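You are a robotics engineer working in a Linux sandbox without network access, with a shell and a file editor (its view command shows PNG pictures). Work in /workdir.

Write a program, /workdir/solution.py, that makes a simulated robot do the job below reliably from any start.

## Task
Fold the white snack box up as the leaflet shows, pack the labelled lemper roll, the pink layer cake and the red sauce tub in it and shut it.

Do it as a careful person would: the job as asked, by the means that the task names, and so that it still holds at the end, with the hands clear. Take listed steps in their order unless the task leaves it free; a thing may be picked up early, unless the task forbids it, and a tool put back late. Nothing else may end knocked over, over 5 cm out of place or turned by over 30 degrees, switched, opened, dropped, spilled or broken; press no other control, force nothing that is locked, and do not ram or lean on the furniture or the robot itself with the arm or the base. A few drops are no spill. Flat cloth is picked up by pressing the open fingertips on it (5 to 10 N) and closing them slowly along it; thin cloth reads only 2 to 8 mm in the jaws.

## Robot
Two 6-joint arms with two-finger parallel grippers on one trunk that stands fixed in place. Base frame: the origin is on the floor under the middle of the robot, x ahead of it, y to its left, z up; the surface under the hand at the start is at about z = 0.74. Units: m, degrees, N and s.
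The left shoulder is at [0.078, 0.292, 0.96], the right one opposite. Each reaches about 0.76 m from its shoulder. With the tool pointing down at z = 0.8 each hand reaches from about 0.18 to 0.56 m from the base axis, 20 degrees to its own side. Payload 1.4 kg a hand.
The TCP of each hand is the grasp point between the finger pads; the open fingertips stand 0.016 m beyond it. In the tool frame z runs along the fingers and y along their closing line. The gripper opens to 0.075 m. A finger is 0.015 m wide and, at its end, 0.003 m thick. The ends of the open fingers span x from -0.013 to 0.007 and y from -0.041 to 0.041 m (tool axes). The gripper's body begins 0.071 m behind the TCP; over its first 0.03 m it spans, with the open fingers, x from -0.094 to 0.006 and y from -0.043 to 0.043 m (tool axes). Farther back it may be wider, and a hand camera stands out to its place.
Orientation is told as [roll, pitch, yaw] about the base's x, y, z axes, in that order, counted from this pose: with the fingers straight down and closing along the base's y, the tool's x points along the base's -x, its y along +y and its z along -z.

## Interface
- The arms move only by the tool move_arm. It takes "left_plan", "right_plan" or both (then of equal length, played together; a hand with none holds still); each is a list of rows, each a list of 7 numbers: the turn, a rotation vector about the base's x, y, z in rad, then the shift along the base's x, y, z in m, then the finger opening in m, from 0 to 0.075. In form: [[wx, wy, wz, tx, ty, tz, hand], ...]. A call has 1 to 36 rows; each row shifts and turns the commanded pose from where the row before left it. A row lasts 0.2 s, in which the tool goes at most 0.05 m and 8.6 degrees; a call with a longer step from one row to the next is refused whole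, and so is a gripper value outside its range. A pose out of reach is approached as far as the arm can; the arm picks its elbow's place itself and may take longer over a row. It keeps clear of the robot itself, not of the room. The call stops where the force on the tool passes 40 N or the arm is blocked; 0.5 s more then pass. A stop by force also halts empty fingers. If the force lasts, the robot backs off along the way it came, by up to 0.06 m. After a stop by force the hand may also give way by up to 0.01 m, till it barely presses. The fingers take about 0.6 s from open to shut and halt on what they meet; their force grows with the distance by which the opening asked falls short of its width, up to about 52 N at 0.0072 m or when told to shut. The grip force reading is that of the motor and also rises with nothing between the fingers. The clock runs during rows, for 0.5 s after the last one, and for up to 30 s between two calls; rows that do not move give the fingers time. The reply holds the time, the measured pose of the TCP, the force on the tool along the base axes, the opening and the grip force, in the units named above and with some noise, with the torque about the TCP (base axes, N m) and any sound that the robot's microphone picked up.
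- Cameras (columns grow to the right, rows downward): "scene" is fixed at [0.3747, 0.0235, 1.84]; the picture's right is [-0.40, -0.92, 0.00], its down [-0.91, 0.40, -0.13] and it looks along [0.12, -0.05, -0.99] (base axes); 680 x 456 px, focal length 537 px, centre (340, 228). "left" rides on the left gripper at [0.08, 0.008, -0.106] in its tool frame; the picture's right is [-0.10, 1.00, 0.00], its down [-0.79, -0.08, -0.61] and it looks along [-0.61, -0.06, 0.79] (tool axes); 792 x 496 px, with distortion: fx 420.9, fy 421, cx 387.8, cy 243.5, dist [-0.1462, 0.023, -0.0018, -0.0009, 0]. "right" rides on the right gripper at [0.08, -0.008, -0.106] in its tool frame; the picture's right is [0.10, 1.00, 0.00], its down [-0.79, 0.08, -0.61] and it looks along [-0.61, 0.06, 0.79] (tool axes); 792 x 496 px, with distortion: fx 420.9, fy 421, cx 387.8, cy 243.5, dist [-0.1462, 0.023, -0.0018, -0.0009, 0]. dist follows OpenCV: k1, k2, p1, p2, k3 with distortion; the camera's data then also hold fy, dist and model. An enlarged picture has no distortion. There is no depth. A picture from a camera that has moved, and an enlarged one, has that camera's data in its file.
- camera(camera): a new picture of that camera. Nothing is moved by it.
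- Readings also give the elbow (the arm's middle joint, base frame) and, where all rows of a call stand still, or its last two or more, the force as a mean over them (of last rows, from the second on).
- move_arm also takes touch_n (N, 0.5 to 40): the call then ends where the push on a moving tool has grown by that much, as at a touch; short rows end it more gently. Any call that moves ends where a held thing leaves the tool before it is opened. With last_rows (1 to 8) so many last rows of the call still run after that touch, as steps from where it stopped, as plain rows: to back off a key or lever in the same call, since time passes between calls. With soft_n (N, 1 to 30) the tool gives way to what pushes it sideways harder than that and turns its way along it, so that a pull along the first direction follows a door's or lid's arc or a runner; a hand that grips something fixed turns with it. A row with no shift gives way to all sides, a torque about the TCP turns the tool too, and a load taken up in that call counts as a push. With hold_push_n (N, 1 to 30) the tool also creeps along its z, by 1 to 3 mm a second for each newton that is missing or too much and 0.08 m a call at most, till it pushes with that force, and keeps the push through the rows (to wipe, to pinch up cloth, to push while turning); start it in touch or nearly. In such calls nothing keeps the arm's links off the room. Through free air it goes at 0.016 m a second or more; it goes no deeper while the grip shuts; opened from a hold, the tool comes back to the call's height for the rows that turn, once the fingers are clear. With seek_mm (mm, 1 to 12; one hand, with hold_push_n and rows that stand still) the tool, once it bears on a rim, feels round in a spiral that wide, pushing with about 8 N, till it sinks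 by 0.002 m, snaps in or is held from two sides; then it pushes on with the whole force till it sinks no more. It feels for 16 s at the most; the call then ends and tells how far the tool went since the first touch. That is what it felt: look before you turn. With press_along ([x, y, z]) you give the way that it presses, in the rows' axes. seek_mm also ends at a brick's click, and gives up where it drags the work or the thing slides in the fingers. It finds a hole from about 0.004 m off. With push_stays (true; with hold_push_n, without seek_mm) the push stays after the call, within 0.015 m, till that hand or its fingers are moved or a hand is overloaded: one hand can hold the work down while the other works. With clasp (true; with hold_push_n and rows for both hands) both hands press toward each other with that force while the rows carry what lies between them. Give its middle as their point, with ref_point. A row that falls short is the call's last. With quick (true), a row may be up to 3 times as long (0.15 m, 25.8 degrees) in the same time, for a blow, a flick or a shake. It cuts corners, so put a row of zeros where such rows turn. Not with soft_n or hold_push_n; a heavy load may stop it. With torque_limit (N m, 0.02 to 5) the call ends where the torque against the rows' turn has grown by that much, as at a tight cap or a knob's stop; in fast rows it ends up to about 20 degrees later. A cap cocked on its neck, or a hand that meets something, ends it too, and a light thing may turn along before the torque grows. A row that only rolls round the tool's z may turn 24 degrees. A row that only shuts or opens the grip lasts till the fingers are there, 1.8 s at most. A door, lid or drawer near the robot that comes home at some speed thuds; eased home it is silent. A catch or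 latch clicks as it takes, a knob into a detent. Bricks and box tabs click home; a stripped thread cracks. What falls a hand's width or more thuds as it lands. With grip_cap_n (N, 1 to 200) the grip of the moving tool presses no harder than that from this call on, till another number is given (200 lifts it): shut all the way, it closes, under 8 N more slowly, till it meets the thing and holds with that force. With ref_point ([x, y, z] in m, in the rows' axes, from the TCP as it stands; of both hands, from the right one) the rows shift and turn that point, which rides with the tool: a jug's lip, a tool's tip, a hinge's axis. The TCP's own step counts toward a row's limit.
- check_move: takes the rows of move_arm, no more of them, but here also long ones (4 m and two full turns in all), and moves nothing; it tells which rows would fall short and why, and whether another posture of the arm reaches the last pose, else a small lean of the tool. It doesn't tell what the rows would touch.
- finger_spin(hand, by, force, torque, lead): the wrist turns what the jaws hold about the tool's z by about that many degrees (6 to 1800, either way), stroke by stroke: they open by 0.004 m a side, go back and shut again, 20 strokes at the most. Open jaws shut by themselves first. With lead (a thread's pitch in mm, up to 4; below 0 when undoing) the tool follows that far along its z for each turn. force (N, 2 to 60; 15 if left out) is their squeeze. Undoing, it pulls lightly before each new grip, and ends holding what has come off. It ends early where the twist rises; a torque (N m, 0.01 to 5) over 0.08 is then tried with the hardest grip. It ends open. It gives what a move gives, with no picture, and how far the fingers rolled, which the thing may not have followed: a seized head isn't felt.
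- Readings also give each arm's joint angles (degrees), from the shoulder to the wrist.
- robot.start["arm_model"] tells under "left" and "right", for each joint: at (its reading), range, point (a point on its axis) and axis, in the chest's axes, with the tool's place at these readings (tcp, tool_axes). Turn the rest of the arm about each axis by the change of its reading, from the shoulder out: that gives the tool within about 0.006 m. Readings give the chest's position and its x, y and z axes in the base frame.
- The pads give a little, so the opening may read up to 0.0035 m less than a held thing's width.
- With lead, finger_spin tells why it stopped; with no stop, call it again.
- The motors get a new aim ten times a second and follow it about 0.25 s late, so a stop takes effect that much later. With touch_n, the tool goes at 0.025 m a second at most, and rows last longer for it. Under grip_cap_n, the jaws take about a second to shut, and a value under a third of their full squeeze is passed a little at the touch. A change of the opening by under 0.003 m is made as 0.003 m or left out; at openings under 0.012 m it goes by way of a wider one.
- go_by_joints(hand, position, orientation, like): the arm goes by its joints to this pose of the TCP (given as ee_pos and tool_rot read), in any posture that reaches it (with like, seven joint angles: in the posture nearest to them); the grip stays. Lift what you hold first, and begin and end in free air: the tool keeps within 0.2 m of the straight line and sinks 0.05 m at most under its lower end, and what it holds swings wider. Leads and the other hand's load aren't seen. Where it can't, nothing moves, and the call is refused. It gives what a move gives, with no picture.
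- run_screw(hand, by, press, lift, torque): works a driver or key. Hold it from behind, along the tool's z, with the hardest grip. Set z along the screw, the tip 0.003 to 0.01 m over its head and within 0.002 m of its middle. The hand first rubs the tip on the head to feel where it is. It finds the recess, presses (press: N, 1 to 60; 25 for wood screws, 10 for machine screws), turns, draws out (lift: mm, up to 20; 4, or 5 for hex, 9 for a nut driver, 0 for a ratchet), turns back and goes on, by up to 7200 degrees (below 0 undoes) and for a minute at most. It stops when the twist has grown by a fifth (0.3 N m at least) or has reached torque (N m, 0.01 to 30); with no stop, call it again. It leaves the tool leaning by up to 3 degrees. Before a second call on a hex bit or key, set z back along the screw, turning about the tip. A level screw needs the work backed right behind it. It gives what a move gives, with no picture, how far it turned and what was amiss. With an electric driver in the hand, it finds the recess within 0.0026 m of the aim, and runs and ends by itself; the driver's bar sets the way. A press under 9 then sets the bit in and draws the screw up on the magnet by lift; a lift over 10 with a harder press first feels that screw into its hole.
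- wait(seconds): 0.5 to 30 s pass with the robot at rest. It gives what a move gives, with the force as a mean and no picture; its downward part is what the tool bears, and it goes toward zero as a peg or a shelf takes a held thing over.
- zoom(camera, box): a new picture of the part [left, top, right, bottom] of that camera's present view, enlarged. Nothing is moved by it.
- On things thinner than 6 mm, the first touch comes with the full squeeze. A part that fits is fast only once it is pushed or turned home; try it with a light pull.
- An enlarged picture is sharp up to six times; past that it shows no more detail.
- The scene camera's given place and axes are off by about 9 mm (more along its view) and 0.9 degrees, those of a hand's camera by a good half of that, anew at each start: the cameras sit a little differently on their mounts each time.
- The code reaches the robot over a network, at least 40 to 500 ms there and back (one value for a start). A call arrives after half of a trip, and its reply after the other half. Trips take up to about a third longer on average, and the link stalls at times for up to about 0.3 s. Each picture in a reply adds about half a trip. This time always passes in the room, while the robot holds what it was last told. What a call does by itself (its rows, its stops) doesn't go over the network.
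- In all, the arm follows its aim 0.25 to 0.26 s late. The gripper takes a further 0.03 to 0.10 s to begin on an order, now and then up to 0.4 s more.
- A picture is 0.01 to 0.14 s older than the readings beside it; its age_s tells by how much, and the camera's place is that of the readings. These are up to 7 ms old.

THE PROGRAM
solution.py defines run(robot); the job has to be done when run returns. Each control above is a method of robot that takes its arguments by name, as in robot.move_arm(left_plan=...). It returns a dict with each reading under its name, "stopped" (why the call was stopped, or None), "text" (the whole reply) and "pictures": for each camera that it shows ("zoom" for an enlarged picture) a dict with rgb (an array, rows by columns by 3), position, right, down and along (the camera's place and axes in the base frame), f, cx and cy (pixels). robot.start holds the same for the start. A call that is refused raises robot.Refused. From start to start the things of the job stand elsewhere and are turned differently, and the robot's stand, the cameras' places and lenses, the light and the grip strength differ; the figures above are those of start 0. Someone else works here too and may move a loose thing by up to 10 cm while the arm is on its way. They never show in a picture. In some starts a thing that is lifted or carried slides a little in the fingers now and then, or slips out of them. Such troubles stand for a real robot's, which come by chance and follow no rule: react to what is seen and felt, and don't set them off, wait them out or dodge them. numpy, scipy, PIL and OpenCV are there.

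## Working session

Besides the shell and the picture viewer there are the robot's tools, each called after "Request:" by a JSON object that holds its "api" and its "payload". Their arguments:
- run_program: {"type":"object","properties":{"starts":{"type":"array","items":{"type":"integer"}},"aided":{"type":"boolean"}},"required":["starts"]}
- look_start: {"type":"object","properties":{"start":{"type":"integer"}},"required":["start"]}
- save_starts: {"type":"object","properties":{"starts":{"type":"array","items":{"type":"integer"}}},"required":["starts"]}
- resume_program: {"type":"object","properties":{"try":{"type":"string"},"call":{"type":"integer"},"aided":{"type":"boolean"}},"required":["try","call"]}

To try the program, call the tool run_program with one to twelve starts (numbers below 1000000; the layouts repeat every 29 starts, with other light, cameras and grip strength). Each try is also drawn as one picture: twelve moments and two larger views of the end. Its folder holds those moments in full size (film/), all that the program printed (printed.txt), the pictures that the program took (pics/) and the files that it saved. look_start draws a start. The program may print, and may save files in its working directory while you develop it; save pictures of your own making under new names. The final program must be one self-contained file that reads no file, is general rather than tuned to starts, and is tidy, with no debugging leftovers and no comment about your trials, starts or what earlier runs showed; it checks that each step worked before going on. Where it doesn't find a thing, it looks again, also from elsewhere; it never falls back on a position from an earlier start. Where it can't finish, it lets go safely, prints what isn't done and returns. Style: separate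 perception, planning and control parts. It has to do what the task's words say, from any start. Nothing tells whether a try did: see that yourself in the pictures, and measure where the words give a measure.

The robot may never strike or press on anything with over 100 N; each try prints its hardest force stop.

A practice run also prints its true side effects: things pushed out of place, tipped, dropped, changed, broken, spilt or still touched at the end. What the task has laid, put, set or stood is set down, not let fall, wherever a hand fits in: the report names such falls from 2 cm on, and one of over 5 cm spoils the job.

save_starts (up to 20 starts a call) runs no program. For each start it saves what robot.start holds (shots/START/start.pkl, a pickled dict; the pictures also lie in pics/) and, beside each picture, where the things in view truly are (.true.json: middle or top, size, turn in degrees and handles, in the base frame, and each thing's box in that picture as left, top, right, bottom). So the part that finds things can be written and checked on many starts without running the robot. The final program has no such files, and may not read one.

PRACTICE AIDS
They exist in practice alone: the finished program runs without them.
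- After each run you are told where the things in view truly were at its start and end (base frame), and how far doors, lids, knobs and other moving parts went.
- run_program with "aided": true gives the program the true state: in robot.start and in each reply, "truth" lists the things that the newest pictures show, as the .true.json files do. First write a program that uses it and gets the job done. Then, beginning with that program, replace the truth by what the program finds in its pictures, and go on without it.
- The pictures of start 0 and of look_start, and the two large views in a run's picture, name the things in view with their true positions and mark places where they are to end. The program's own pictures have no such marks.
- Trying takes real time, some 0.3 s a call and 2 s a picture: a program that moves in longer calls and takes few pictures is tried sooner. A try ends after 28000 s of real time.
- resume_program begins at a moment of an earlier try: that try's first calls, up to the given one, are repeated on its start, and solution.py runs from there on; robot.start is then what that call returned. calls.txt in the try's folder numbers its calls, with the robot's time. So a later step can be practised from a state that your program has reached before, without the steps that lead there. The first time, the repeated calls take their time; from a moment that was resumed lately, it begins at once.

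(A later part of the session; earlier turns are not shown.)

```bash
cd /workdir; cat src/g_job.py
```

```text
# ----------------------------------------------------------------------------
# The job
# ----------------------------------------------------------------------------
class Job:
    def __init__(self, robot):
        self.estimate = Estimate()
        self.arms = Arms(robot, self.estimate)
        self.eyes = Eyes(robot, self.arms)
        self.tabletop, self.bench = self.eyes.tabletop, None
        self.loose, self.missed, self.holding = {}, [], set()
        self.homes = {hand: raised_aim(hand) if self.eyes.shadow(hand, rest_aim(hand)) > 0.3 else rest_aim(hand)
                      for hand in HANDS}

    @property
    def carton(self):
        return self.estimate.carton()

    def note(self, text):
        pass

    def persist(self, step, *args, tries=5):
        """Does a step; after a setback clears the hands and does it again."""
        for attempt in range(1, tries):
            try:
                return step(*args)
            except Setback as setback:
                self.note('setback: %s' % setback)
                print('Trying again: %s.' % setback)
                self.clear_hands(keep_hold=attempt == 1)
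        return step(*args)

    def give_up(self):
        """Lets go of everything, by the plainest means if need be."""
        try:
            self.clear_hands(keep_hold=False)
        except Setback:
            for hand in HANDS:
                self.arms.escape(hand, OPEN)

    # Moving the hands

    def obstacles(self, but=None):
        snacks = [snack.points() for name, snack in self.loose.items() if name != but]
        return np.vstack([carton_points(self.carton, ('base',)), self.tabletop.obstacles()] + snacks)

    def travel(self, hand, goal):
        arms, other = self.arms, OTHER[hand]
        obstacles = np.vstack([self.obstacles(),
                               piece_points(robot_pieces(other, arms.joints(other), arms.opening(other)))])
        arms.swing({hand: plan_travel(hand, arms.aim[hand], goal, obstacles)})
        arms.realign(hand)

    def retire(self, *hands, to=None):
        for hand in hands:
            goal = to(hand) if to else self.homes[hand]
            if np.linalg.norm(self.arms.aim[hand].point - goal.point) > 0.005:
                self.travel(hand, goal)

    def let_up(self, *hands, back=0.03):
        aims = {hand: self.arms.aim[hand] for hand in hands}
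        self.arms.follow({hand: [aim.relaxed(), aim.withdrawn(back)] for hand, aim in aims.items()}, pace=0.02)

    def press(self, hand, aims):
        """Pushes as hard as the aims ask, or as the robot's force limit allows."""
        try:
            self.arms.follow({hand: aims})
        except Stopped:
            self.arms.follow({hand: [aims[-1].relaxed()], OTHER[hand]: [self.arms.aim[OTHER[hand]]]})

    def take(self, hand, grip, opening, back, rise=0.0):
        """Comes in along the fingers and shuts them on card."""
        self.travel(hand, grip.but(opening=opening).withdrawn(back).shifted(rise * Z))
        if not self.holding:
            self.confirm_box()
        self.arms.follow({hand: [grip.relaxed().but(opening=opening)]}, pace=0.02)
        self.shut_on_card(hand, [grip.relaxed(), grip], 35)

    def shut_on_card(self, hand, aims, force=25):
        self.arms.follow({hand: aims}, grip_cap_n=force)
        self.check_card(hand)

    def check_card(self, hand):
        if self.arms.opening(hand) < 0.0012:
            raise Setback('the %s hand does not have the card' % hand)

    def let_go(self, hand, opening=0.02, back=0.06, rise=0.015):
        aim = self.arms.aim[hand].relaxed()
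        opened = aim.but(opening=opening)
        self.holding.discard(hand)
        self.arms.follow({hand: [aim] + [opened] * 3 + [opened.withdrawn(back).shifted(rise * Z)]}, pace=0.02)

    def clear_hands(self, keep_hold):
        """The hands stop pushing, open, draw back from where they truly are and go to rest."""
        kept = {hand for hand in self.holding if keep_hold and self.arms.opening(hand) > 0.0012}
        if self.holding and not kept and not any(map(self.carton.walled, HAND_AT)):
            self.estimate.expect_bend('front', 61, 5)
        for hand in sorted(set(HANDS) - kept, key=lambda hand: (hand in self.holding, hand)):
            now = self.arms.actual(hand).relaxed()
            if np.linalg.norm(now.point - self.homes[hand].point) > 0.03:
                now = now.but(opening=min(self.arms.opening(hand) + 0.014, OPEN))
                way = [now] * 4 + [aim for aim in (now.withdrawn(0.04), now.withdrawn(0.09))
                                   if reach_margin(hand, [aim]) > 2]
                try:
                    self.arms.follow({hand: way}, pace=0.02)
                    self.retire(hand)
                except Setback:
                    self.arms.escape(hand, now.opening)
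                    self.retire(hand)
        self.holding = kept

    # Finding things

    def views_from_elsewhere(self, *scene_views):
        """Ever more views of the table, for as long as they are asked for; hands that hold the box stay."""
        free = [hand for hand in HANDS if hand not in self.holding]
        for from_afar, from_near in ((None, rest_aim), (lookout_aim, lookout_aim)):
            self.retire(*free, to=from_afar)
            yield from (look() for look in scene_views)
            self.retire(*free, to=from_near)
            yield from (self.eyes.view(hand) for hand in free)

    def find_box(self, twists=range(-36, 37, 6), least=0.55):
        for view in self.views_from_elsewhere(lambda: self.eyes.view('scene')):
            if self.eyes.search_box(view, twists, least):
                return view
        raise Setback('the box is not to be seen')

    def look_at_box(self, shift=0.006, twist=2, least=0.4):
        self.estimate.doubt_place(shift, twist)
        if self.carton.bends['back'] > 45:
            self.estimate.doubt_bends(LID_CREASES, 1)
        if not self.eyes.refine(self.eyes.box_view(), least=least):
            self.find_box(least=least)
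        self.note('looked')

    def confirm_box(self):
        """Makes sure that the box, which no hand holds, has stayed in its place."""
        planned = self.carton
        self.estimate.doubt_place(0.003, 1)
        if not (self.eyes.refine(self.eyes.box_view(), least=0.42) and self.carton.near(planned, 0.007, 3)):
            raise Setback('the box is not where it was')

    def check_bend(self, crease, least, most, cameras):
        """Measures a crease with the first of the cameras that shows it."""
        for camera in cameras:
            view = self.eyes.box_view() if camera == 'scene' else self.eyes.view(camera)
            angle = self.eyes.measure_bend(view, crease, 0, most)
            self.note('measured %s %s' % (crease, angle))
            if angle is not None:
                if angle < least:
                    raise Setback('a panel has sprung back to %.0f degrees' % angle)
                return

    def find_snacks(self, snacks):
        """Looks round each snack's last place, then all over the table."""
        def area(x, y, half):
            return lambda: self.eyes.close_up(vec(x, y, TABLE) + cuboid((-half, half), (-half, half), (0,)))

        areas = [area(*self.loose[snack.name].foot[:2], 0.13) for snack in snacks if snack.name in self.loose]
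        best = {snack.name: (None, 0.3) for snack in snacks}
        for view in self.views_from_elsewhere(*areas, *(area(0.46, y, 0.25) for y in (0.22, -0.38, -0.05))):
            for snack in snacks:
                seen = self.eyes.spot(view, snack.at(TABLE * Z, 0))
                best[snack.name] = max(best[snack.name], seen, key=lambda pair: pair[1])
            if min(score for _, score in best.values()) > 0.5:
                break
        for name, (snack, _) in best.items():
            if snack is None:
                raise Setback('the %s is not to be seen' % name)
            self.loose[name] = snack
        self.note('snacks %s' % [float(round(score, 2)) for _, score in best.values()])

    def calibrate(self, count):
        """Each hand's camera looks at the flat blank, which shows where the hand truly is."""
        views = []
        for hand in HANDS:
            for aim in plan_survey(hand, self.carton)[:count]:
                self.travel(hand, aim)
                view = self.eyes.view(hand)
                if self.estimate.mount_spread(hand) > 0.002:
                    self.estimate.learn_mount(view)
                views += [view] if self.eyes.refine(view, WIDE_SEARCH) else []
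            self.retire(hand)
        return views

    def survey(self):
        first = [self.eyes.wrap(self.eyes.robot.start['pictures'][hand], hand) for hand in HANDS]
        for view in first:
            self.estimate.learn_mount(view)
        self.arms.swing({hand: [self.homes[hand]] for hand in HANDS})
        views = [self.eyes.scene, self.find_box(range(0, 360, 6))] + self.calibrate(3)
        self.retire(*HANDS, to=rest_aim)
        self.eyes.map_table(views + [self.eyes.view(hand) for hand in HANDS])
        side = 1 if cosd(self.carton.yaw) < 0 else -1
        self.bench = Bench(side, self.tabletop.overrun(Bench(side, 0).flat))
        self.find_snacks(SNACKS)

    # Moving the snacks

    def pick(self, snack, grip):
        """Comes down on a snack in steps, looking again before each, and gives it as it was gripped."""
        hand, arms = grip.hand, self.arms
        self.travel(hand, grip.approach(snack)[0])
        for step, tolerance in ((1, 0.03), (2, 0.015)):
            seen, score = self.eyes.spot(self.eyes.view(hand), snack, in_place=True)
            twist = 0 if seen is None or snack.round else wrap(seen.yaw - snack.yaw, 180)
            self.note('seen %.2f' % score)
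            if score < 0.3 or np.linalg.norm(seen.foot - snack.foot) > tolerance or abs(twist) > 25:
                raise Setback('the %s is not where it was' % snack.name)
            snack = self.loose[snack.name] = snack.at(seen.foot, snack.yaw + twist)
            arms.follow({hand: [grip.approach(snack)[step]]})
        arms.settle(hand)
        arms.follow({hand: [grip.shut(snack)] * 10}, grip_cap_n=snack.squeeze)
        self.note('gripped')
        self.check_grip(snack, grip)
        return snack

    def has(self, snack, grip):
        """The fingers are as wide as the snack, and they feel it or the hand's camera sees it between them."""
        hand, arms = grip.hand, self.arms
        self.note('has force %.1f share %.2f' % (arms.grip_force(hand), self.eyes.colour_share(self.eyes.view(hand), grip.held(snack, arms.actual(hand)))))
        held = grip.held(snack, arms.actual(hand))
        return abs(arms.opening(hand) - grip.width(snack)) < 0.012 and (
            arms.grip_force(hand) > 0.8 or self.eyes.colour_share(self.eyes.view(hand), held) > 0.15)

    def check_grip(self, snack, grip):
        if not self.has(snack, grip):
            raise Setback('the %s is not in the fingers' % snack.name)

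    def carry(self, grip, stations):
        """Fingers told to shut keep their grip under a lower cap, but don't squeeze anew as soft food gives."""
        snack = stations[0]
        self.arms.follow({grip.hand: [aim for _, aim in grip.carry(stations)]}, pace=0.015,
                         in_order=lambda: self.has(snack, grip),
                         grip_cap_n=snack.squeeze * (1 if grip.by_ends(snack) else 0.5))

    def set_down(self, snack, grip):
        hand = grip.hand
        self.arms.follow({hand: [self.arms.aim[hand].but(force=-1.5 * Z)]})
        self.note('set down')
        self.let_go(hand, grip.width(snack) + 0.007, HOVER, 0)

    def put_back(self, grip, stations):
        """After a setback a snack that is still in the fingers goes back the way it came."""
        self.arms.wait(2)
        if self.has(stations[0], grip):
            way, now = grip.carry(stations), self.arms.actual(grip.hand).relaxed()
            reached = int(np.argmin([np.linalg.norm(aim.point - now.point) for _, aim in way]))
            self.arms.aim[grip.hand] = now.but(opening=way[0][1].opening)
            self.carry(grip, [snack for snack, _ in way[reached::-1]] + stations[:1])
            self.set_down(stations[0], grip)

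    def move(self, grip, stations, halts, check=lambda: None):
        """Picks a snack and takes it through its stations; at those in `halts` the grip and more are checked."""
        self.missed.append(stations[0].foot)
        snack = self.pick(stations[0], grip)
        stations = [snack] + stations[1:]
        try:
            for first, last in zip((0,) + halts, halts):
                self.carry(grip, stations[first:last + 1])
                self.check_grip(snack, grip)
                check()
            self.carry(grip, stations[halts[-1]:])
        except Setback:
            self.note('trouble')
            self.put_back(grip, stations)
            raise
        self.set_down(snack, grip)
        self.loose[snack.name] = stations[-1]
        self.missed.clear()

    def misses(self, snack):
        """How many moves have failed from the place where a snack stands; each rules out the grip that was tried."""
        return sum(np.linalg.norm(foot - snack.foot) < 0.02 for foot in self.missed)

    def park(self, name):
        """Moves a snack that is in the way, or that could not be packed as it stands."""
        self.find_box()
        self.find_snacks([self.loose[name]])
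        snack, obstacles = self.loose[name], self.obstacles(but=name)
        swept = swept_points(self.carton, self.bench, self.tabletop)
        if crowding(snack.foot, swept, []) > 0.008 or not any(packing_grips(snack, obstacles)):
            self.move_aside(snack, swept)

    def move_aside(self, snack, swept):
        others = [other for other in self.loose.values() if other is not snack]
        plan = plan_parking(snack, others, swept, self.tabletop, self.obstacles(but=snack.name), self.misses(snack))
        if plan is None:
            raise Setback('the %s cannot be moved aside' % snack.name)
        self.move(*plan, halts=(2,))
        parked = self.loose[snack.name]
        self.find_snacks([parked])
        if np.linalg.norm(self.loose[snack.name].foot - parked.foot) > 0.04:
            raise Setback('the %s is not where it was put' % snack.name)

    def make_room(self):
        for snack in SNACKS:
            self.persist(self.park, snack.name)

    def lies_in_box(self, name):
        self.find_snacks([self.loose[name]])
        return (abs(self.carton.local(self.loose[name].foot))[:2] < (85, 55)).all()

    def way_into_box(self, name):
        """The plan for packing a snack. Where there is none, the snack or the box is first put where there is."""
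        for remedy in ('snack', 'box', 'snack', None):
            snack = self.loose[name]
            plan = plan_packing(snack, self.carton, self.obstacles(but=name), self.misses(snack))
            if plan:
                return plan
            if remedy == 'snack':
                self.move_aside(snack, np.vstack([carton_points(self.carton) + y * Y for y in (-0.04, 0, 0.04)]))
< truncated lines 315-449 >
..., 68, 5)
        self.estimate.expect_bend('back', 67, 5)
        self.estimate.doubt_bends(['lid'], 2)
        self.retire(hand)
        self.look_at_box()
        self.check_bend('back', 40, 90, ('scene',) + HANDS)

    def take_box(self, side):
        """A hand takes the box, which no hand holds, and brings it to its place."""
        self.look_at_box()
        self.take(HAND_AT[side], box_hold(self.carton, side).relaxed(), 0.03, 0.055, 0.015)
        self.arms.follow({HAND_AT[side]: plan_squaring(self.carton, side)}, pace=0.015)
        self.estimate.expect_place(WORK_PLACE.centre, WORK_PLACE.yaw, 0.006, 2)
        self.estimate.expect_bend('front', 89, 2)
        self.holding.add(HAND_AT[side])

    def fetch_box(self):
        """Brings the walled box back to its place from wherever it has got to."""
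        side = -1 if self.carton.centre[1] > 0 else 1
        self.take_box(side)
        self.let_go(HAND_AT[side])
        self.retire(HAND_AT[side])
        self.look_at_box()

    def hold_box(self, side):
        """The hand of one side comes to hold the box, and the other hand is free."""
        hand = HAND_AT[side]
        if not self.holding:
            self.look_at_box()
            if self.carton.walled(side) and not self.carton.near(WORK_PLACE, 0.03, 9):
                self.fetch_box()
            self.take_box(side)
        elif hand not in self.holding:
            self.take(hand, box_hold(self.carton, side), 0.026, 0.055, 0.015)
            self.holding.add(hand)
        if OTHER[hand] in self.holding:
            self.let_go(OTHER[hand])
        self.look_at_box()

    def release_box(self):
        for hand in sorted(self.holding):
            self.let_go(hand)
        self.retire(*HANDS)

    def work(self, hand, aims, **options):
        """One hand goes through its aims while the other holds the box against it."""
        holder = OTHER[hand]
        hold = self.arms.aim[holder]
        self.arms.follow({hand: aims + aims[-1:], holder: plan_bracing(hold, aims) + [hold]}, **options)
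        self.check_card(holder)

    def fold_ear(self, ear, side):
        self.hold_box(-side)
        hand, carton = HAND_AT[side], self.carton
        if ear == 'front ear':
            aims = plan_front_ear(carton, side)
            self.travel(hand, aims[0].withdrawn(0.06))
        else:
            aims = plan_back_ear(carton, side)
            self.travel(hand, aims[0].shifted(0.05 * side * carton.axes[:, 0] + 0.01 * Z))
            self.estimate.expect_bend('back', 57, 5)
        self.work(hand, aims)
        self.estimate.expect_bend((ear, side), 93, 5)
        self.note(ear)
        self.check_bend((ear, side), 60, 125, (hand, 'scene') if ear == 'front ear' else ('scene', hand))

    def right_back_wall(self, side):
        self.hold_box(-side)
        hand, aims = HAND_AT[side], plan_righting(self.carton, side)
        self.travel(hand, aims[0])
        self.arms.follow({hand: aims[1:]}, pace=0.015)
        self.estimate.expect_bend('back', 80, 3)
        self.eyes.measure_bend(self.eyes.box_view(), 'back', 60, 95)

    def lay_wall_over(self, side):
        """The holder tips the box about a line on its own side, so that a finger gets under the free edge."""
        hand, holder, arms, carton = HAND_AT[side], HAND_AT[-side], self.arms, self.carton
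        pivot = 98 if carton.walled(-side) else 150
        aims, hold, out = plan_side_wall(carton, side), arms.aim[holder], side * carton.axes[:, 0]
        under = aims[0].relaxed()
        self.travel(hand, under.shifted(0.035 * out + 0.01 * Z))
        tipped = hold.relaxed().turned(carton.at(-pivot * side, 0), carton.axes[:, 1], -8 * side)
        arms.follow({holder: [hold.relaxed(), tipped]})
        self.note('tilted')
        arms.follow({hand: [under.shifted(0.03 * out), under]})
        arms.follow({hand: aims[:1], holder: [hold.relaxed(), hold]})
        self.work(hand, aims[1:])
        self.note('laid over lag %.0f' % (arms.lag(hand)[2] * 1e3))
        patch = flat_wall_patch(carton, side)
        if arms.lag(hand)[2] < -0.003 and self.eyes.shows_card(self.eyes.close_up(patch), patch):
            raise Setback('the finger missed the edge of a side wall')

    def expect_side_wall(self, side, angle, spread):
        for crease in ('outer', 'rim', 'inner'):
            self.estimate.expect_bend((crease, side), angle, spread)

    def wall_is_curled(self, side):
        """Whether a side wall has been laid over and has sprung back; in doubt, the hand looks."""
        hand = HAND_AT[side]
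        if self.carton.bends['rim', side] > 25:
            self.travel(hand, plan_regaining(self.carton, side)[0].withdrawn(0.06))
            if self.eyes.shows_card(self.eyes.view(hand), flat_wall_patch(self.carton, side)):
                self.expect_side_wall(side, 0, 1)
        return self.carton.bends['rim', side] > 25

    def tuck_wall(self, side):
        """Leaves a side wall doubled between the shut fingers."""
        hand, arms, aims = HAND_AT[side], self.arms, plan_tuck(self.carton, side)
        if self.wall_is_curled(side):
            self.work(hand, plan_regaining(self.carton, side))
            self.note('regained')
            aims = aims[2:]
        else:
            self.lay_wall_over(side)
        self.expect_side_wall(side, 50, 8)
        arms.follow({hand: aims})
        self.note('tucked')
        if arms.opening(hand) > 0.045:
            raise Setback('a side wall has jammed between the fingers')
        for force in (25, 35, 50):
            arms.follow({hand: [arms.aim[hand].relaxed().but(opening=0.0)] * 3}, grip_cap_n=force)
            if arms.opening(hand) < 0.0115:
                break
        self.note('shut %d' % force)
        if arms.opening(hand) < 0.005:
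            raise Setback('a side wall is not between the fingers')

    def roll_side_wall(self, side):
        self.hold_box(-side)
        hand, arms, carton, heard = HAND_AT[side], self.arms, self.carton, self.arms.clicks
        self.tuck_wall(side)
        arms.follow({hand: [side_hold(carton, side, 0.0, 0)]}, grip_cap_n=25)
        for _ in range(5):
            clicked = arms.clicks >= heard + 2
            self.press(hand, [side_hold(carton, side, 0.0, 16)] * 3)
            self.press(hand, [side_hold(carton, side, 0.013, press) for press in (16, 26, 26)])
            self.note('press')
            if clicked:
                break
        if arms.clicks == heard:
            raise Setback('the tabs of a side wall did not click home')
        arms.follow({hand: [side_hold(carton, side, 0.013, 8), side_hold(carton, side, 0.0, 8)]}, grip_cap_n=20)
        self.expect_side_wall(side, 90, 1)
        for ear in ('front ear', 'back ear'):
            self.estimate.expect_bend((ear, side), 90, 1)
        for wall in ('front', 'back'):
            self.estimate.expect_bend(wall, 88, 2)
        self.holding.add(hand)
        self.note('clicks %d' % (arms.clicks - heard))

    def fold_flap(self, side):
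        self.hold_box(-side)
        hand, aims = HAND_AT[side], plan_flap(self.carton, side)
        self.take(hand, aims[0].relaxed(), 0.06, 0.04)
        self.work(hand, aims[:4])
        self.note('flap turned')
        self.work(hand, aims[4:] + aims[-1:] * 5, pace=0.008)
        self.note('flap pushed')
        self.work(hand, [aims[-2].relaxed(), aims[-2].relaxed().shifted(0.02 * Z).withdrawn(0.06)])
        self.estimate.expect_bend('flap', 62, 2)

    def squeeze_wing(self, side, peak):
        """The wing has come round if the fingers shut on two layers of card."""
        hand = HAND_AT[side]
        push, squeeze, leave = plan_wing(self.carton, side, peak)
        self.travel(hand, push[0].withdrawn(0.04))
        self.work(hand, push)
        self.note('wing pushed')
        self.work(hand, squeeze, grip_cap_n=20)
        self.note('wing squeezed')
        folded = self.arms.opening(hand) > 0.0048
        self.work(hand, leave)
        self.estimate.expect_bend(('wing', side), *((90, 3) if folded else (15, 12)))

    def wing_passes(self, side):
        """Whether the wing is bent far enough to go into the box; the hand on its side looks at it from above."""
        hand, wing = HAND_AT[side], ('wing', side)
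        if self.carton.bends[wing] > 60:
            self.travel(hand, plan_wing(self.carton, side, 0)[2][-1])
            angle = self.eyes.measure_bend(self.eyes.view(hand), wing, 65, 110)
            self.note('measured %s %s' % (wing, angle))
        return self.carton.bends[wing] > WING_PASSES

    def fold_wing(self, side):
        self.hold_box(-side)
        if self.wing_passes(side):
            return
        for peak in (6.7, 7.5, 8.3):
            self.squeeze_wing(side, peak)
            if self.wing_passes(side):
                return
            self.look_at_box()
        raise Setback('a wing of the lid does not stay bent')

    def set_fork(self, side):
        """The fingers get astride the flap's crease, with the flap folded far enough to pass the front wall."""
        hand = HAND_AT[side]
        for lead in (0.7, 1.4, 0.0):
            self.travel(hand, plan_fork_entry(self.carton, side, 0)[0].withdrawn(0.02))
            self.estimate.doubt_bends(['lid', 'flap'], 3)
            self.eyes.refine(self.eyes.view(hand), least=0.4)
            self.note('looked')
            aims = plan_fork_entry(self.carton, side, lead)
            self.work(hand, aims)
            self.note('entered lag %s' % (self.arms.lag(hand) @ self.carton.axes * 1e3).round())
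            if np.linalg.norm(self.arms.lag(hand)) < 0.04:
                self.work(hand, [lid_fork(self.carton, side, self.carton.bends['lid'] + 4)])
                self.note('astride lag %s' % (self.arms.lag(hand) @ self.carton.axes * 1e3).round())
                if abs(self.arms.lag(hand)[2] + 0.004) < 0.016 and self.arms.opening(hand) < FORK + 0.004:
                    return
            self.work(hand, [self.arms.actual(hand).relaxed().but(opening=0.068), aims[0]])
        raise Setback('the flap did not go between the fingers')

    def lift_fork(self, hand, lid):
        """The fingers open and rise off the lid, which keeps about the angle `lid`."""
        now = self.arms.actual(hand).relaxed()
        opened = now.but(opening=OPEN)
        self.estimate.expect_bend('lid', lid, 8)
        self.estimate.expect_bend('flap', 82, 4)
        self.arms.follow({hand: [now, opened.shifted(0.03 * Z), opened.shifted(0.1 * Z)]})
        self.note('lifted')

    def lower_lid(self, side):
        hand, arms, carton = HAND_AT[side], self.arms, self.carton
        angle = max(54, carton.bends['lid'] + 4)
        arms.follow({hand: [lid_fork(carton, side, t) for t in (6, 14, 26, 40, angle) if t > carton.bends['lid']]})
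        self.note('lid %d lag %.0f' % (angle, arms.lag(hand)[2] * 1e3))
        if arms.lag(hand)[2] > 0.015:
            self.lift_fork(hand, 7)
            for wing in HAND_AT:
                self.estimate.expect_bend(('wing', wing), WING_PASSES - 3, 1)
            raise Setback('the lid does not go down')
        for _ in range(6):
            now = arms.actual(hand)
            spare = (now.point[2] - abs(now.axes[2, 1]) * FORK / 2 - TABLE) / MM - 77
            if spare < 3:
                break
            angle += np.clip(spare / 2, 2, 8)
            arms.follow({hand: [lid_fork(carton, side, angle)]})
            self.note('lid %d' % angle)

    def tuck_flap(self, side):
        """Leads the lid down till its wings and its flap are in the box."""
        hand = HAND_AT[side]
        for wing in [wing for wing in (-side, side) if self.carton.bends['wing', wing] < WING_PASSES - 2]:
            self.fold_wing(wing)
        self.hold_box(-side)
        self.set_fork(side)
        self.let_go(OTHER[hand])
        self.retire(OTHER[hand])
        self.lower_lid(side)

    def press_lid(self, side):
        hand, arms, aims = HAND_AT[side], self.arms, plan_shutting(self.carton, side, 70)
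        for crease in ('lid', 'flap'):
            self.estimate.expect_bend(crease, 90, 2)
        self.press(hand, aims)
        self.note('shutting lag %.0f' % (arms.lag(hand)[2] * 1e3))
        if arms.lag(hand)[2] > 0.01:
            self.lift_fork(hand, np.interp(arms.lag(hand)[2], (0.02, 0.05), (35, 8)))
            raise Setback('the lid does not go home')
        arms.wait(7)
        arms.follow({hand: [aims[-1].relaxed(), aims[-1].relaxed().shifted(0.08 * Z)]})
        self.retire(hand)

    def check_lid(self, side):
        hand = HAND_AT[side]
        self.look_at_box(0.012, 3)
        self.travel(hand, side_lookout(self.carton, side))
        angle = self.eyes.measure_by_outline(self.eyes.view(hand), 'lid', 30, 92)
        self.note('measured lid %s' % angle)
        self.estimate.expect_bend('lid', angle, 4)
        self.retire(hand)
        if angle < 82:
            self.estimate.expect_bend('flap', 82, 4)
            raise Setback('the lid is not shut')

    def shut_lid(self, side):
        """A lid whose flap is in the box already is only pressed home."""
        if self.carton.bends['lid'] < 70:
            self.tuck_flap(side)
        else:
            self.look_at_box(0.012, 3)
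            self.travel(HAND_AT[side], plan_shutting(self.carton, side, 70)[0].relaxed().shifted(0.05 * Z))
        self.press_lid(side)
        self.check_lid(side)


def job_steps(job):
    """The steps in the leaflet's order. The ears are folded first on the side whose wall is rolled in last."""
    def first():
        return -job.bench.side

    return ([('find the box and the snacks', job.survey), ('lay the blank out', job.lay_out),
             ('raise the front and back walls', job.raise_walls)]
            + [('fold a %s in' % ear, lambda ear=ear, sign=sign: job.fold_ear(ear, sign * first()))
               for sign in (1, -1) for ear in ('back ear', 'front ear')]
            + [('set the back wall upright', lambda: job.right_back_wall(-first())),
               ('roll the first side wall in', lambda: job.roll_side_wall(-first())),
               ('roll the second side wall in', lambda: job.roll_side_wall(first())),
               ('let the box go', job.release_box)]
            + [('pack the %s' % snack.name, lambda snack=snack: job.pack(snack.name)) for snack in SNACKS]
            + [('bend the tuck flap', lambda: job.fold_flap(1)), ('bend the right wing', lambda: job.fold_wing(1)),
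               ('bend the left wing', lambda: job.fold_wing(-1)), ('shut the lid', lambda: job.shut_lid(-1))])


def run(robot):
    job = Job(robot)
    steps = job_steps(job)
    for index, (_, step) in enumerate(steps):
        try:
            job.persist(step)
        except Exception as trouble:
            print('Gave up: %s. Not done: %s.' % (trouble, '; '.join(name for name, _ in steps[index:])))
            job.give_up()
            return
    print('The box is folded, packed and shut.')
```

```bash
cd /workdir; cat src/e_control.py src/f_senses.py
```

```text
# ----------------------------------------------------------------------------
# Control
# ----------------------------------------------------------------------------
class Stopped(Setback):
    """The robot ended a move early."""


class Arms:
    """Moves the soft arms: a force is made by commanding a pose beyond the one that the hand is to have."""

    def __init__(self, robot, estimate):
        self.robot, self.estimate, self.reading = robot, estimate, robot.start
        self.command, self.aim, self.clicks = {}, {}, 0
        self.adrift = set(HANDS)
        for hand in HANDS:
            self.anchor(hand, self.reading[hand + '_opening'])

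    def joints(self, hand):
        return inverse(hand, np.array(self.reading[hand + '_ee_pos']), from_rpy(self.reading[hand + '_tool_rot']))

    def opening(self, hand):
        return self.reading[hand + '_opening']

    def grip_force(self, hand):
        return self.reading[hand + '_grip_force']

    def anchor(self, hand, opening):
        """Takes the pose of a hand that touches nothing as its command."""
        q = self.joints(hand)
        self.command[hand] = q
        self.aim[hand] = aim_of(hand, q + self.estimate.joint_error(hand, q), opening)

    def spring_torques(self, hand):
        return JOINT_STIFFNESS * (self.command[hand] - self.joints(hand))

    def actual(self, hand):
        """The present aim with the place, axes and force that the hand truly has."""
        q, aim, torques = self.joints(hand), self.aim[hand], self.spring_torques(hand)
        p, R, joints, axes = arm_links(hand, q + self.estimate.joint_error(hand, q) - JOINT_GIVE * torques)
        point = p + R @ aim.offset
        trust = vec(1, 1, 1, 4, 4, 4)
        force = np.linalg.lstsq(np.cross(axes, point - joints) * trust[:, None], torques * trust, rcond=None)[0]
        return aim.but(point=point, axes=R, force=force)

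    def lag(self, hand):
        """Where the hand truly is, as seen from its aim."""
        return self.actual(hand).point - self.aim[hand].point

    def command_for(self, hand, aim):
        """The joint angles to ask for; an aim just beyond the arm's range is approached as far as may be."""
        close = []
        for near in drawn_in(hand, aim):
            q = near.joints(hand)
            if q is not None:
                q = near.command(hand, q) - self.estimate.joint_error(hand, q)
            if joint_margin(q) > 0:
                return q
            close += [q] if joint_margin(q) > -6 else []
        if not close:
            raise Setback('a pose is out of reach of the %s hand' % hand)
        return np.clip(close[0], JOINT_RANGE[:, 0] + 0.005, JOINT_RANGE[:, 1] - 0.005)

    def follow(self, paths, pace=0.012, **options):
        """Leads hands through their lists of aims in step, by at most `pace` metres of command a row."""
        count = max(len(path) for path in paths.values())
        stations = {hand: [self.aim[hand]] + path + path[-1:] * (count - len(path)) for hand, path in paths.items()}
        steps = {hand: [] for hand in paths}
        for i in range(count):
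            ends = {hand: (steps[hand][-1][1] if steps[hand] else self.command[hand],
                           self.command_for(hand, stations[hand][i + 1])) for hand in paths}
            rows = max(self.rows_between(hand, *ends[hand], pace) for hand in paths)
            for hand in paths:
                a, b = stations[hand][i:i + 2]
                slack = ends[hand][0] - self.command_for(hand, a)
                for share in np.linspace(0, 1, rows + 1)[1:]:
                    aim = a.towards(b, share)
                    steps[hand].append((aim, self.command_for(hand, aim) + slack * (1 - share)))
        self.play(steps, **options)

    def swing(self, paths, pace=0.04):
        """Takes hands through their lists of aims in free air, straight by the joints."""
        count = max(len(path) for path in paths.values())
        steps = {hand: [(self.aim[hand], self.command[hand])] for hand in paths}
        for i in range(count):
            aims = {hand: path[min(i, len(path) - 1)] for hand, path in paths.items()}
            ends = {hand: (steps[hand][-1][1], self.command_for(hand, aims[hand])) for hand in paths}
            rows = max(self.rows_between(hand, *ends[hand], pace) for hand in paths)
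            for hand, (a, b) in ends.items():
                steps[hand] += [(aims[hand], a + (b - a) * share) for share in np.linspace(0, 1, rows + 1)[1:]]
        self.play({hand: way[1:] for hand, way in steps.items()})

    @staticmethod
    def rows_between(hand, a, b, pace):
        poses = [forward(hand, a + (b - a) * share) for share in np.linspace(0, 1, 7)]
        shift = max(np.linalg.norm(v[0] - u[0]) for u, v in zip(poses, poses[1:]))
        twist = max(np.linalg.norm(log_rot(v[1] @ u[1].T)) for u, v in zip(poses, poses[1:]))
        return int(np.ceil(6 * max(shift / pace, np.degrees(twist) / min(7.0, 500 * pace), 0.01)))

    def play(self, steps, in_order=lambda: True, **options):
        """Sends lists of (aim, commanded joints) to the robot, a row each. Where something leaves the fingers, they go
        on if all is still `in_order`."""
        done, lapses = 0, 0
        while done < max(map(len, steps.values())):
            idle = {hand: [(self.aim[hand], self.command[hand])] * max(map(len, steps.values())) for hand in HANDS}
            ways = {hand: way[done:done + 36] for hand, way in steps.items()}
            plans = {hand + '_plan': self.rows(hand, way) for hand, way in ways.items()}
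            stop = self.ask(self.robot.move_arm, **plans, **options)
            self.aim.update({hand: way[-1][0] for hand, way in ways.items()})
            if stop:
                if 'left the tool' not in stop or lapses > 5 or not in_order():
                    raise Stopped(stop)
                row = done + int(re.search(r'row (\d+)', stop).group(1)) - 1
                steps, done, lapses = self.rejoined({**idle, **steps}, row), 0, lapses + 1
                continue
            self.command.update({hand: way[-1][1] for hand, way in ways.items()})
            if 'out of reach' in self.reading['text']:
                self.adrift.update(steps)
                raise Setback('a pose was out of reach')
            done += 36

    def rows(self, hand, way):
        poses = [forward(hand, q) for q in [self.command[hand]] + [q for _, q in way]]
        return [[float(v) for v in (*log_rot(b[1] @ a[1].T), *(b[0] - a[0]), aim.opening)]
                for a, b, (aim, _) in zip(poses, poses[1:], way)]

    def ask(self, control, **arguments):
        """Makes a call and tells why it was stopped, if it was. A stop makes both measured poses the commands."""
        try:
            self.reading = control(**arguments)
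        except self.robot.Refused as refusal:
            raise Setback('the robot refused a move (%s)' % refusal)
        self.clicks += self.reading['text'].count('click')
        if self.reading['stopped']:
            self.command, self.adrift = {hand: self.joints(hand) for hand in HANDS}, set(HANDS)
        return self.reading['stopped']

    def wait(self, seconds):
        if self.ask(self.robot.wait, seconds=seconds):
            raise Stopped(self.reading['stopped'])

    def settle(self, hand):
        """Friction leaves a free hand short of its aim; asking for as much more brings it there."""
        q, aim = self.joints(hand), self.aim[hand]
        position, axes = forward(hand, q + self.estimate.joint_error(hand, q))
        self.follow({hand: [aim.shifted(np.clip(aim.point - position - axes @ aim.offset, -0.005, 0.005))]})

    def escape(self, hand, opening):
        """Opens the fingers and lifts the hand straight up, wherever it is."""
        rows = [[0, 0, 0, 0, 0, rise, opening] for rise in [0] * 3 + [0.02] * 6]
        self.ask(self.robot.move_arm, **{hand + '_plan': rows})
        self.anchor(hand, opening)
        self.adrift.add(hand)

    def rejoined(self, steps, row):
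        """The steps from a row on, after rows that lead there from the present commands."""
        count = max(self.rows_between(hand, self.command[hand], way[row][1], 0.02) for hand, way in steps.items())
        return {hand: [(way[row][0], self.command[hand] + (way[row][1] - self.command[hand]) * k / count)
                       for k in range(1, count)] + way[row:] for hand, way in steps.items()}

    def realign(self, hand):
        """A stop leaves the robot's command known only roughly; a move to an absolute pose in free air mends that."""
        if hand in self.adrift or np.linalg.norm(self.lag(hand)) > 0.025:
            position, axes = forward(hand, self.command[hand])
            if self.ask(self.robot.go_by_joints, hand=hand, position=position.tolist(),
                        orientation=to_rpy(axes).tolist(),
                        like=self.reading[hand + '_joint angles']):
                raise Stopped(self.reading['stopped'])
            self.adrift.discard(hand)


# ----------------------------------------------------------------------------
# Looking
# ----------------------------------------------------------------------------
NEAR_SEARCH = WIDE_SEARCH[1:]
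FINE_SEARCH = ((8, (4, 3, 2)), WIDE_SEARCH[-1])


class Eyes:
    """Takes pictures and feeds them to the estimate."""

    def __init__(self, robot, arms):
        self.robot, self.arms, self.estimate = robot, arms, arms.estimate
        self.scene = self.wrap(robot.start['pictures']['scene'], 'scene')
        self.white, self.tabletop = {}, Tabletop()

    def wrap(self, picture, camera):
        view = View(picture, camera, {h: self.arms.joints(h) for h in HANDS}, {h: self.arms.opening(h) for h in HANDS})
        self.estimate.aim_view(view)
        return view

    def view(self, camera):
        return self.wrap(self.robot.camera(camera=camera)['pictures'][camera], camera)

    def close_up(self, points):
        """An enlarged picture from the scene camera that takes in the points."""
        self.estimate.aim_view(self.scene)
        pixels, size = self.scene.project(points)[0], self.scene.size
        half = size * np.clip(((np.ptp(pixels, axis=0) + 24) / size).max(), 0.17, 1.0) / 2
        middle = np.clip((pixels.min(0) + pixels.max(0)) / 2, half, size - half)
        box = [int(v) for v in (*(middle - half), *(middle + half))]
        return self.wrap(self.robot.zoom(camera='scene', box=box)['pictures']['zoom'], 'scene')

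    def shadow(self, hand, aim):
        """The share of the work's area that an arm at an aim hides from the scene camera."""
        area = self.scene.cover([WORK_PLACE.centre + cuboid((-0.16, 0.22), (-0.26, 0.26), (0,))])
        return self.scene.cover(robot_pieces(hand, aim.joints(hand), aim.opening), 5)[area].mean()

    def box_view(self):
        return self.close_up(carton_points(self.estimate.carton()))

    def refine(self, view, search=NEAR_SEARCH, least=0.55):
        hidden = self.estimate.robot_cover(view)
        fit = self.estimate.fit_carton(view, hidden, self.estimate.x, search)
        if fit is None or fit.score < least:
            return None
        self.estimate.accept(fit)
        if view.camera not in self.white and fit.weight.sum() > 40:
            self.white[view.camera] = card_colour(view, hidden, self.estimate.carton())
        return fit

    def search_box(self, view, twists, least=0.55):
        """Looks for the box all over a view, turned by any of the twists. What is found from afar counts only if an
        enlarged picture bears it out."""
        found = find_carton(view, self.estimate.robot_cover(view), self.estimate.carton(), twists, self.tabletop)
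        if found is None:
            return False
        known, afar = (self.estimate.x.copy(), self.estimate.cov.copy()), view.camera == 'scene'
        self.estimate.expect_place(found.centre, found.yaw, 0.02, 4)
        if self.refine(view, FINE_SEARCH if afar else WIDE_SEARCH, least):
            if self.refine(self.box_view(), least=0.35 if afar else least) or not afar:
                return True
        self.estimate.x, self.estimate.cov = known
        return False

    def measure_bend(self, view, crease, low, high):
        """Finds a crease's angle within a range; None where the view doesn't show it."""
        angles = np.arange(low, high + 0.1, 1.0)
        evidence = self.estimate.scan_bend(view, self.estimate.robot_cover(view), crease, angles)
        if evidence.max() < 5.5:
            return None
        self.estimate.expect_bend(crease, angles[evidence.argmax()], 3)
        self.refine(view, least=0.45)
        return self.estimate.carton().bends[crease]

    def measure_by_outline(self, view, crease, low, high):
        """Finds a crease's angle within a range from the carton's outline against the table."""
        angles = np.arange(high, low - 0.1, -2.0)
        hidden = self.estimate.robot_cover(view)
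        return angles[self.estimate.scan_outline(view, self.tints(view), hidden, crease, angles).argmax()]

    def shows_card(self, view, corners):
        """Whether mostly card is seen within a patch of the table."""
        patch = view.cover([corners]) & ~self.estimate.robot_cover(view)
        return self.tints(view)['pale'][patch].sum() > 0.6 * patch.sum() + 50

    def tints(self, view):
        return tint_masks(view, self.white.get(view.camera, np.percentile(view.rgb, 92, axis=(0, 1))))

    def map_table(self, views):
        for view in views:
            hidden = self.estimate.robot_cover(view)
            self.tabletop.add(view, self.tints(view), hidden)
        self.tabletop.conclude(self.estimate.carton())

    def colour_share(self, view, snack):
        """The share of a snack's outline that a view shows in the snack's own colour."""
        inside = view.cover([snack.placed(snack.body)]) & ~self.estimate.robot_cover(view)
        return self.tints(view)[snack.colour][inside].sum() / (inside.sum() + 1)

    def spot(self, view, snack, in_place=False):
        """A snack as a view shows it, and how well it fits."""
        hidden = self.estimate.robot_cover(view)
        card = view.cover(self.estimate.carton().pieces(), 2)
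        return find_snack(view, self.tints(view), hidden, card, snack, self.tabletop, in_place)
```

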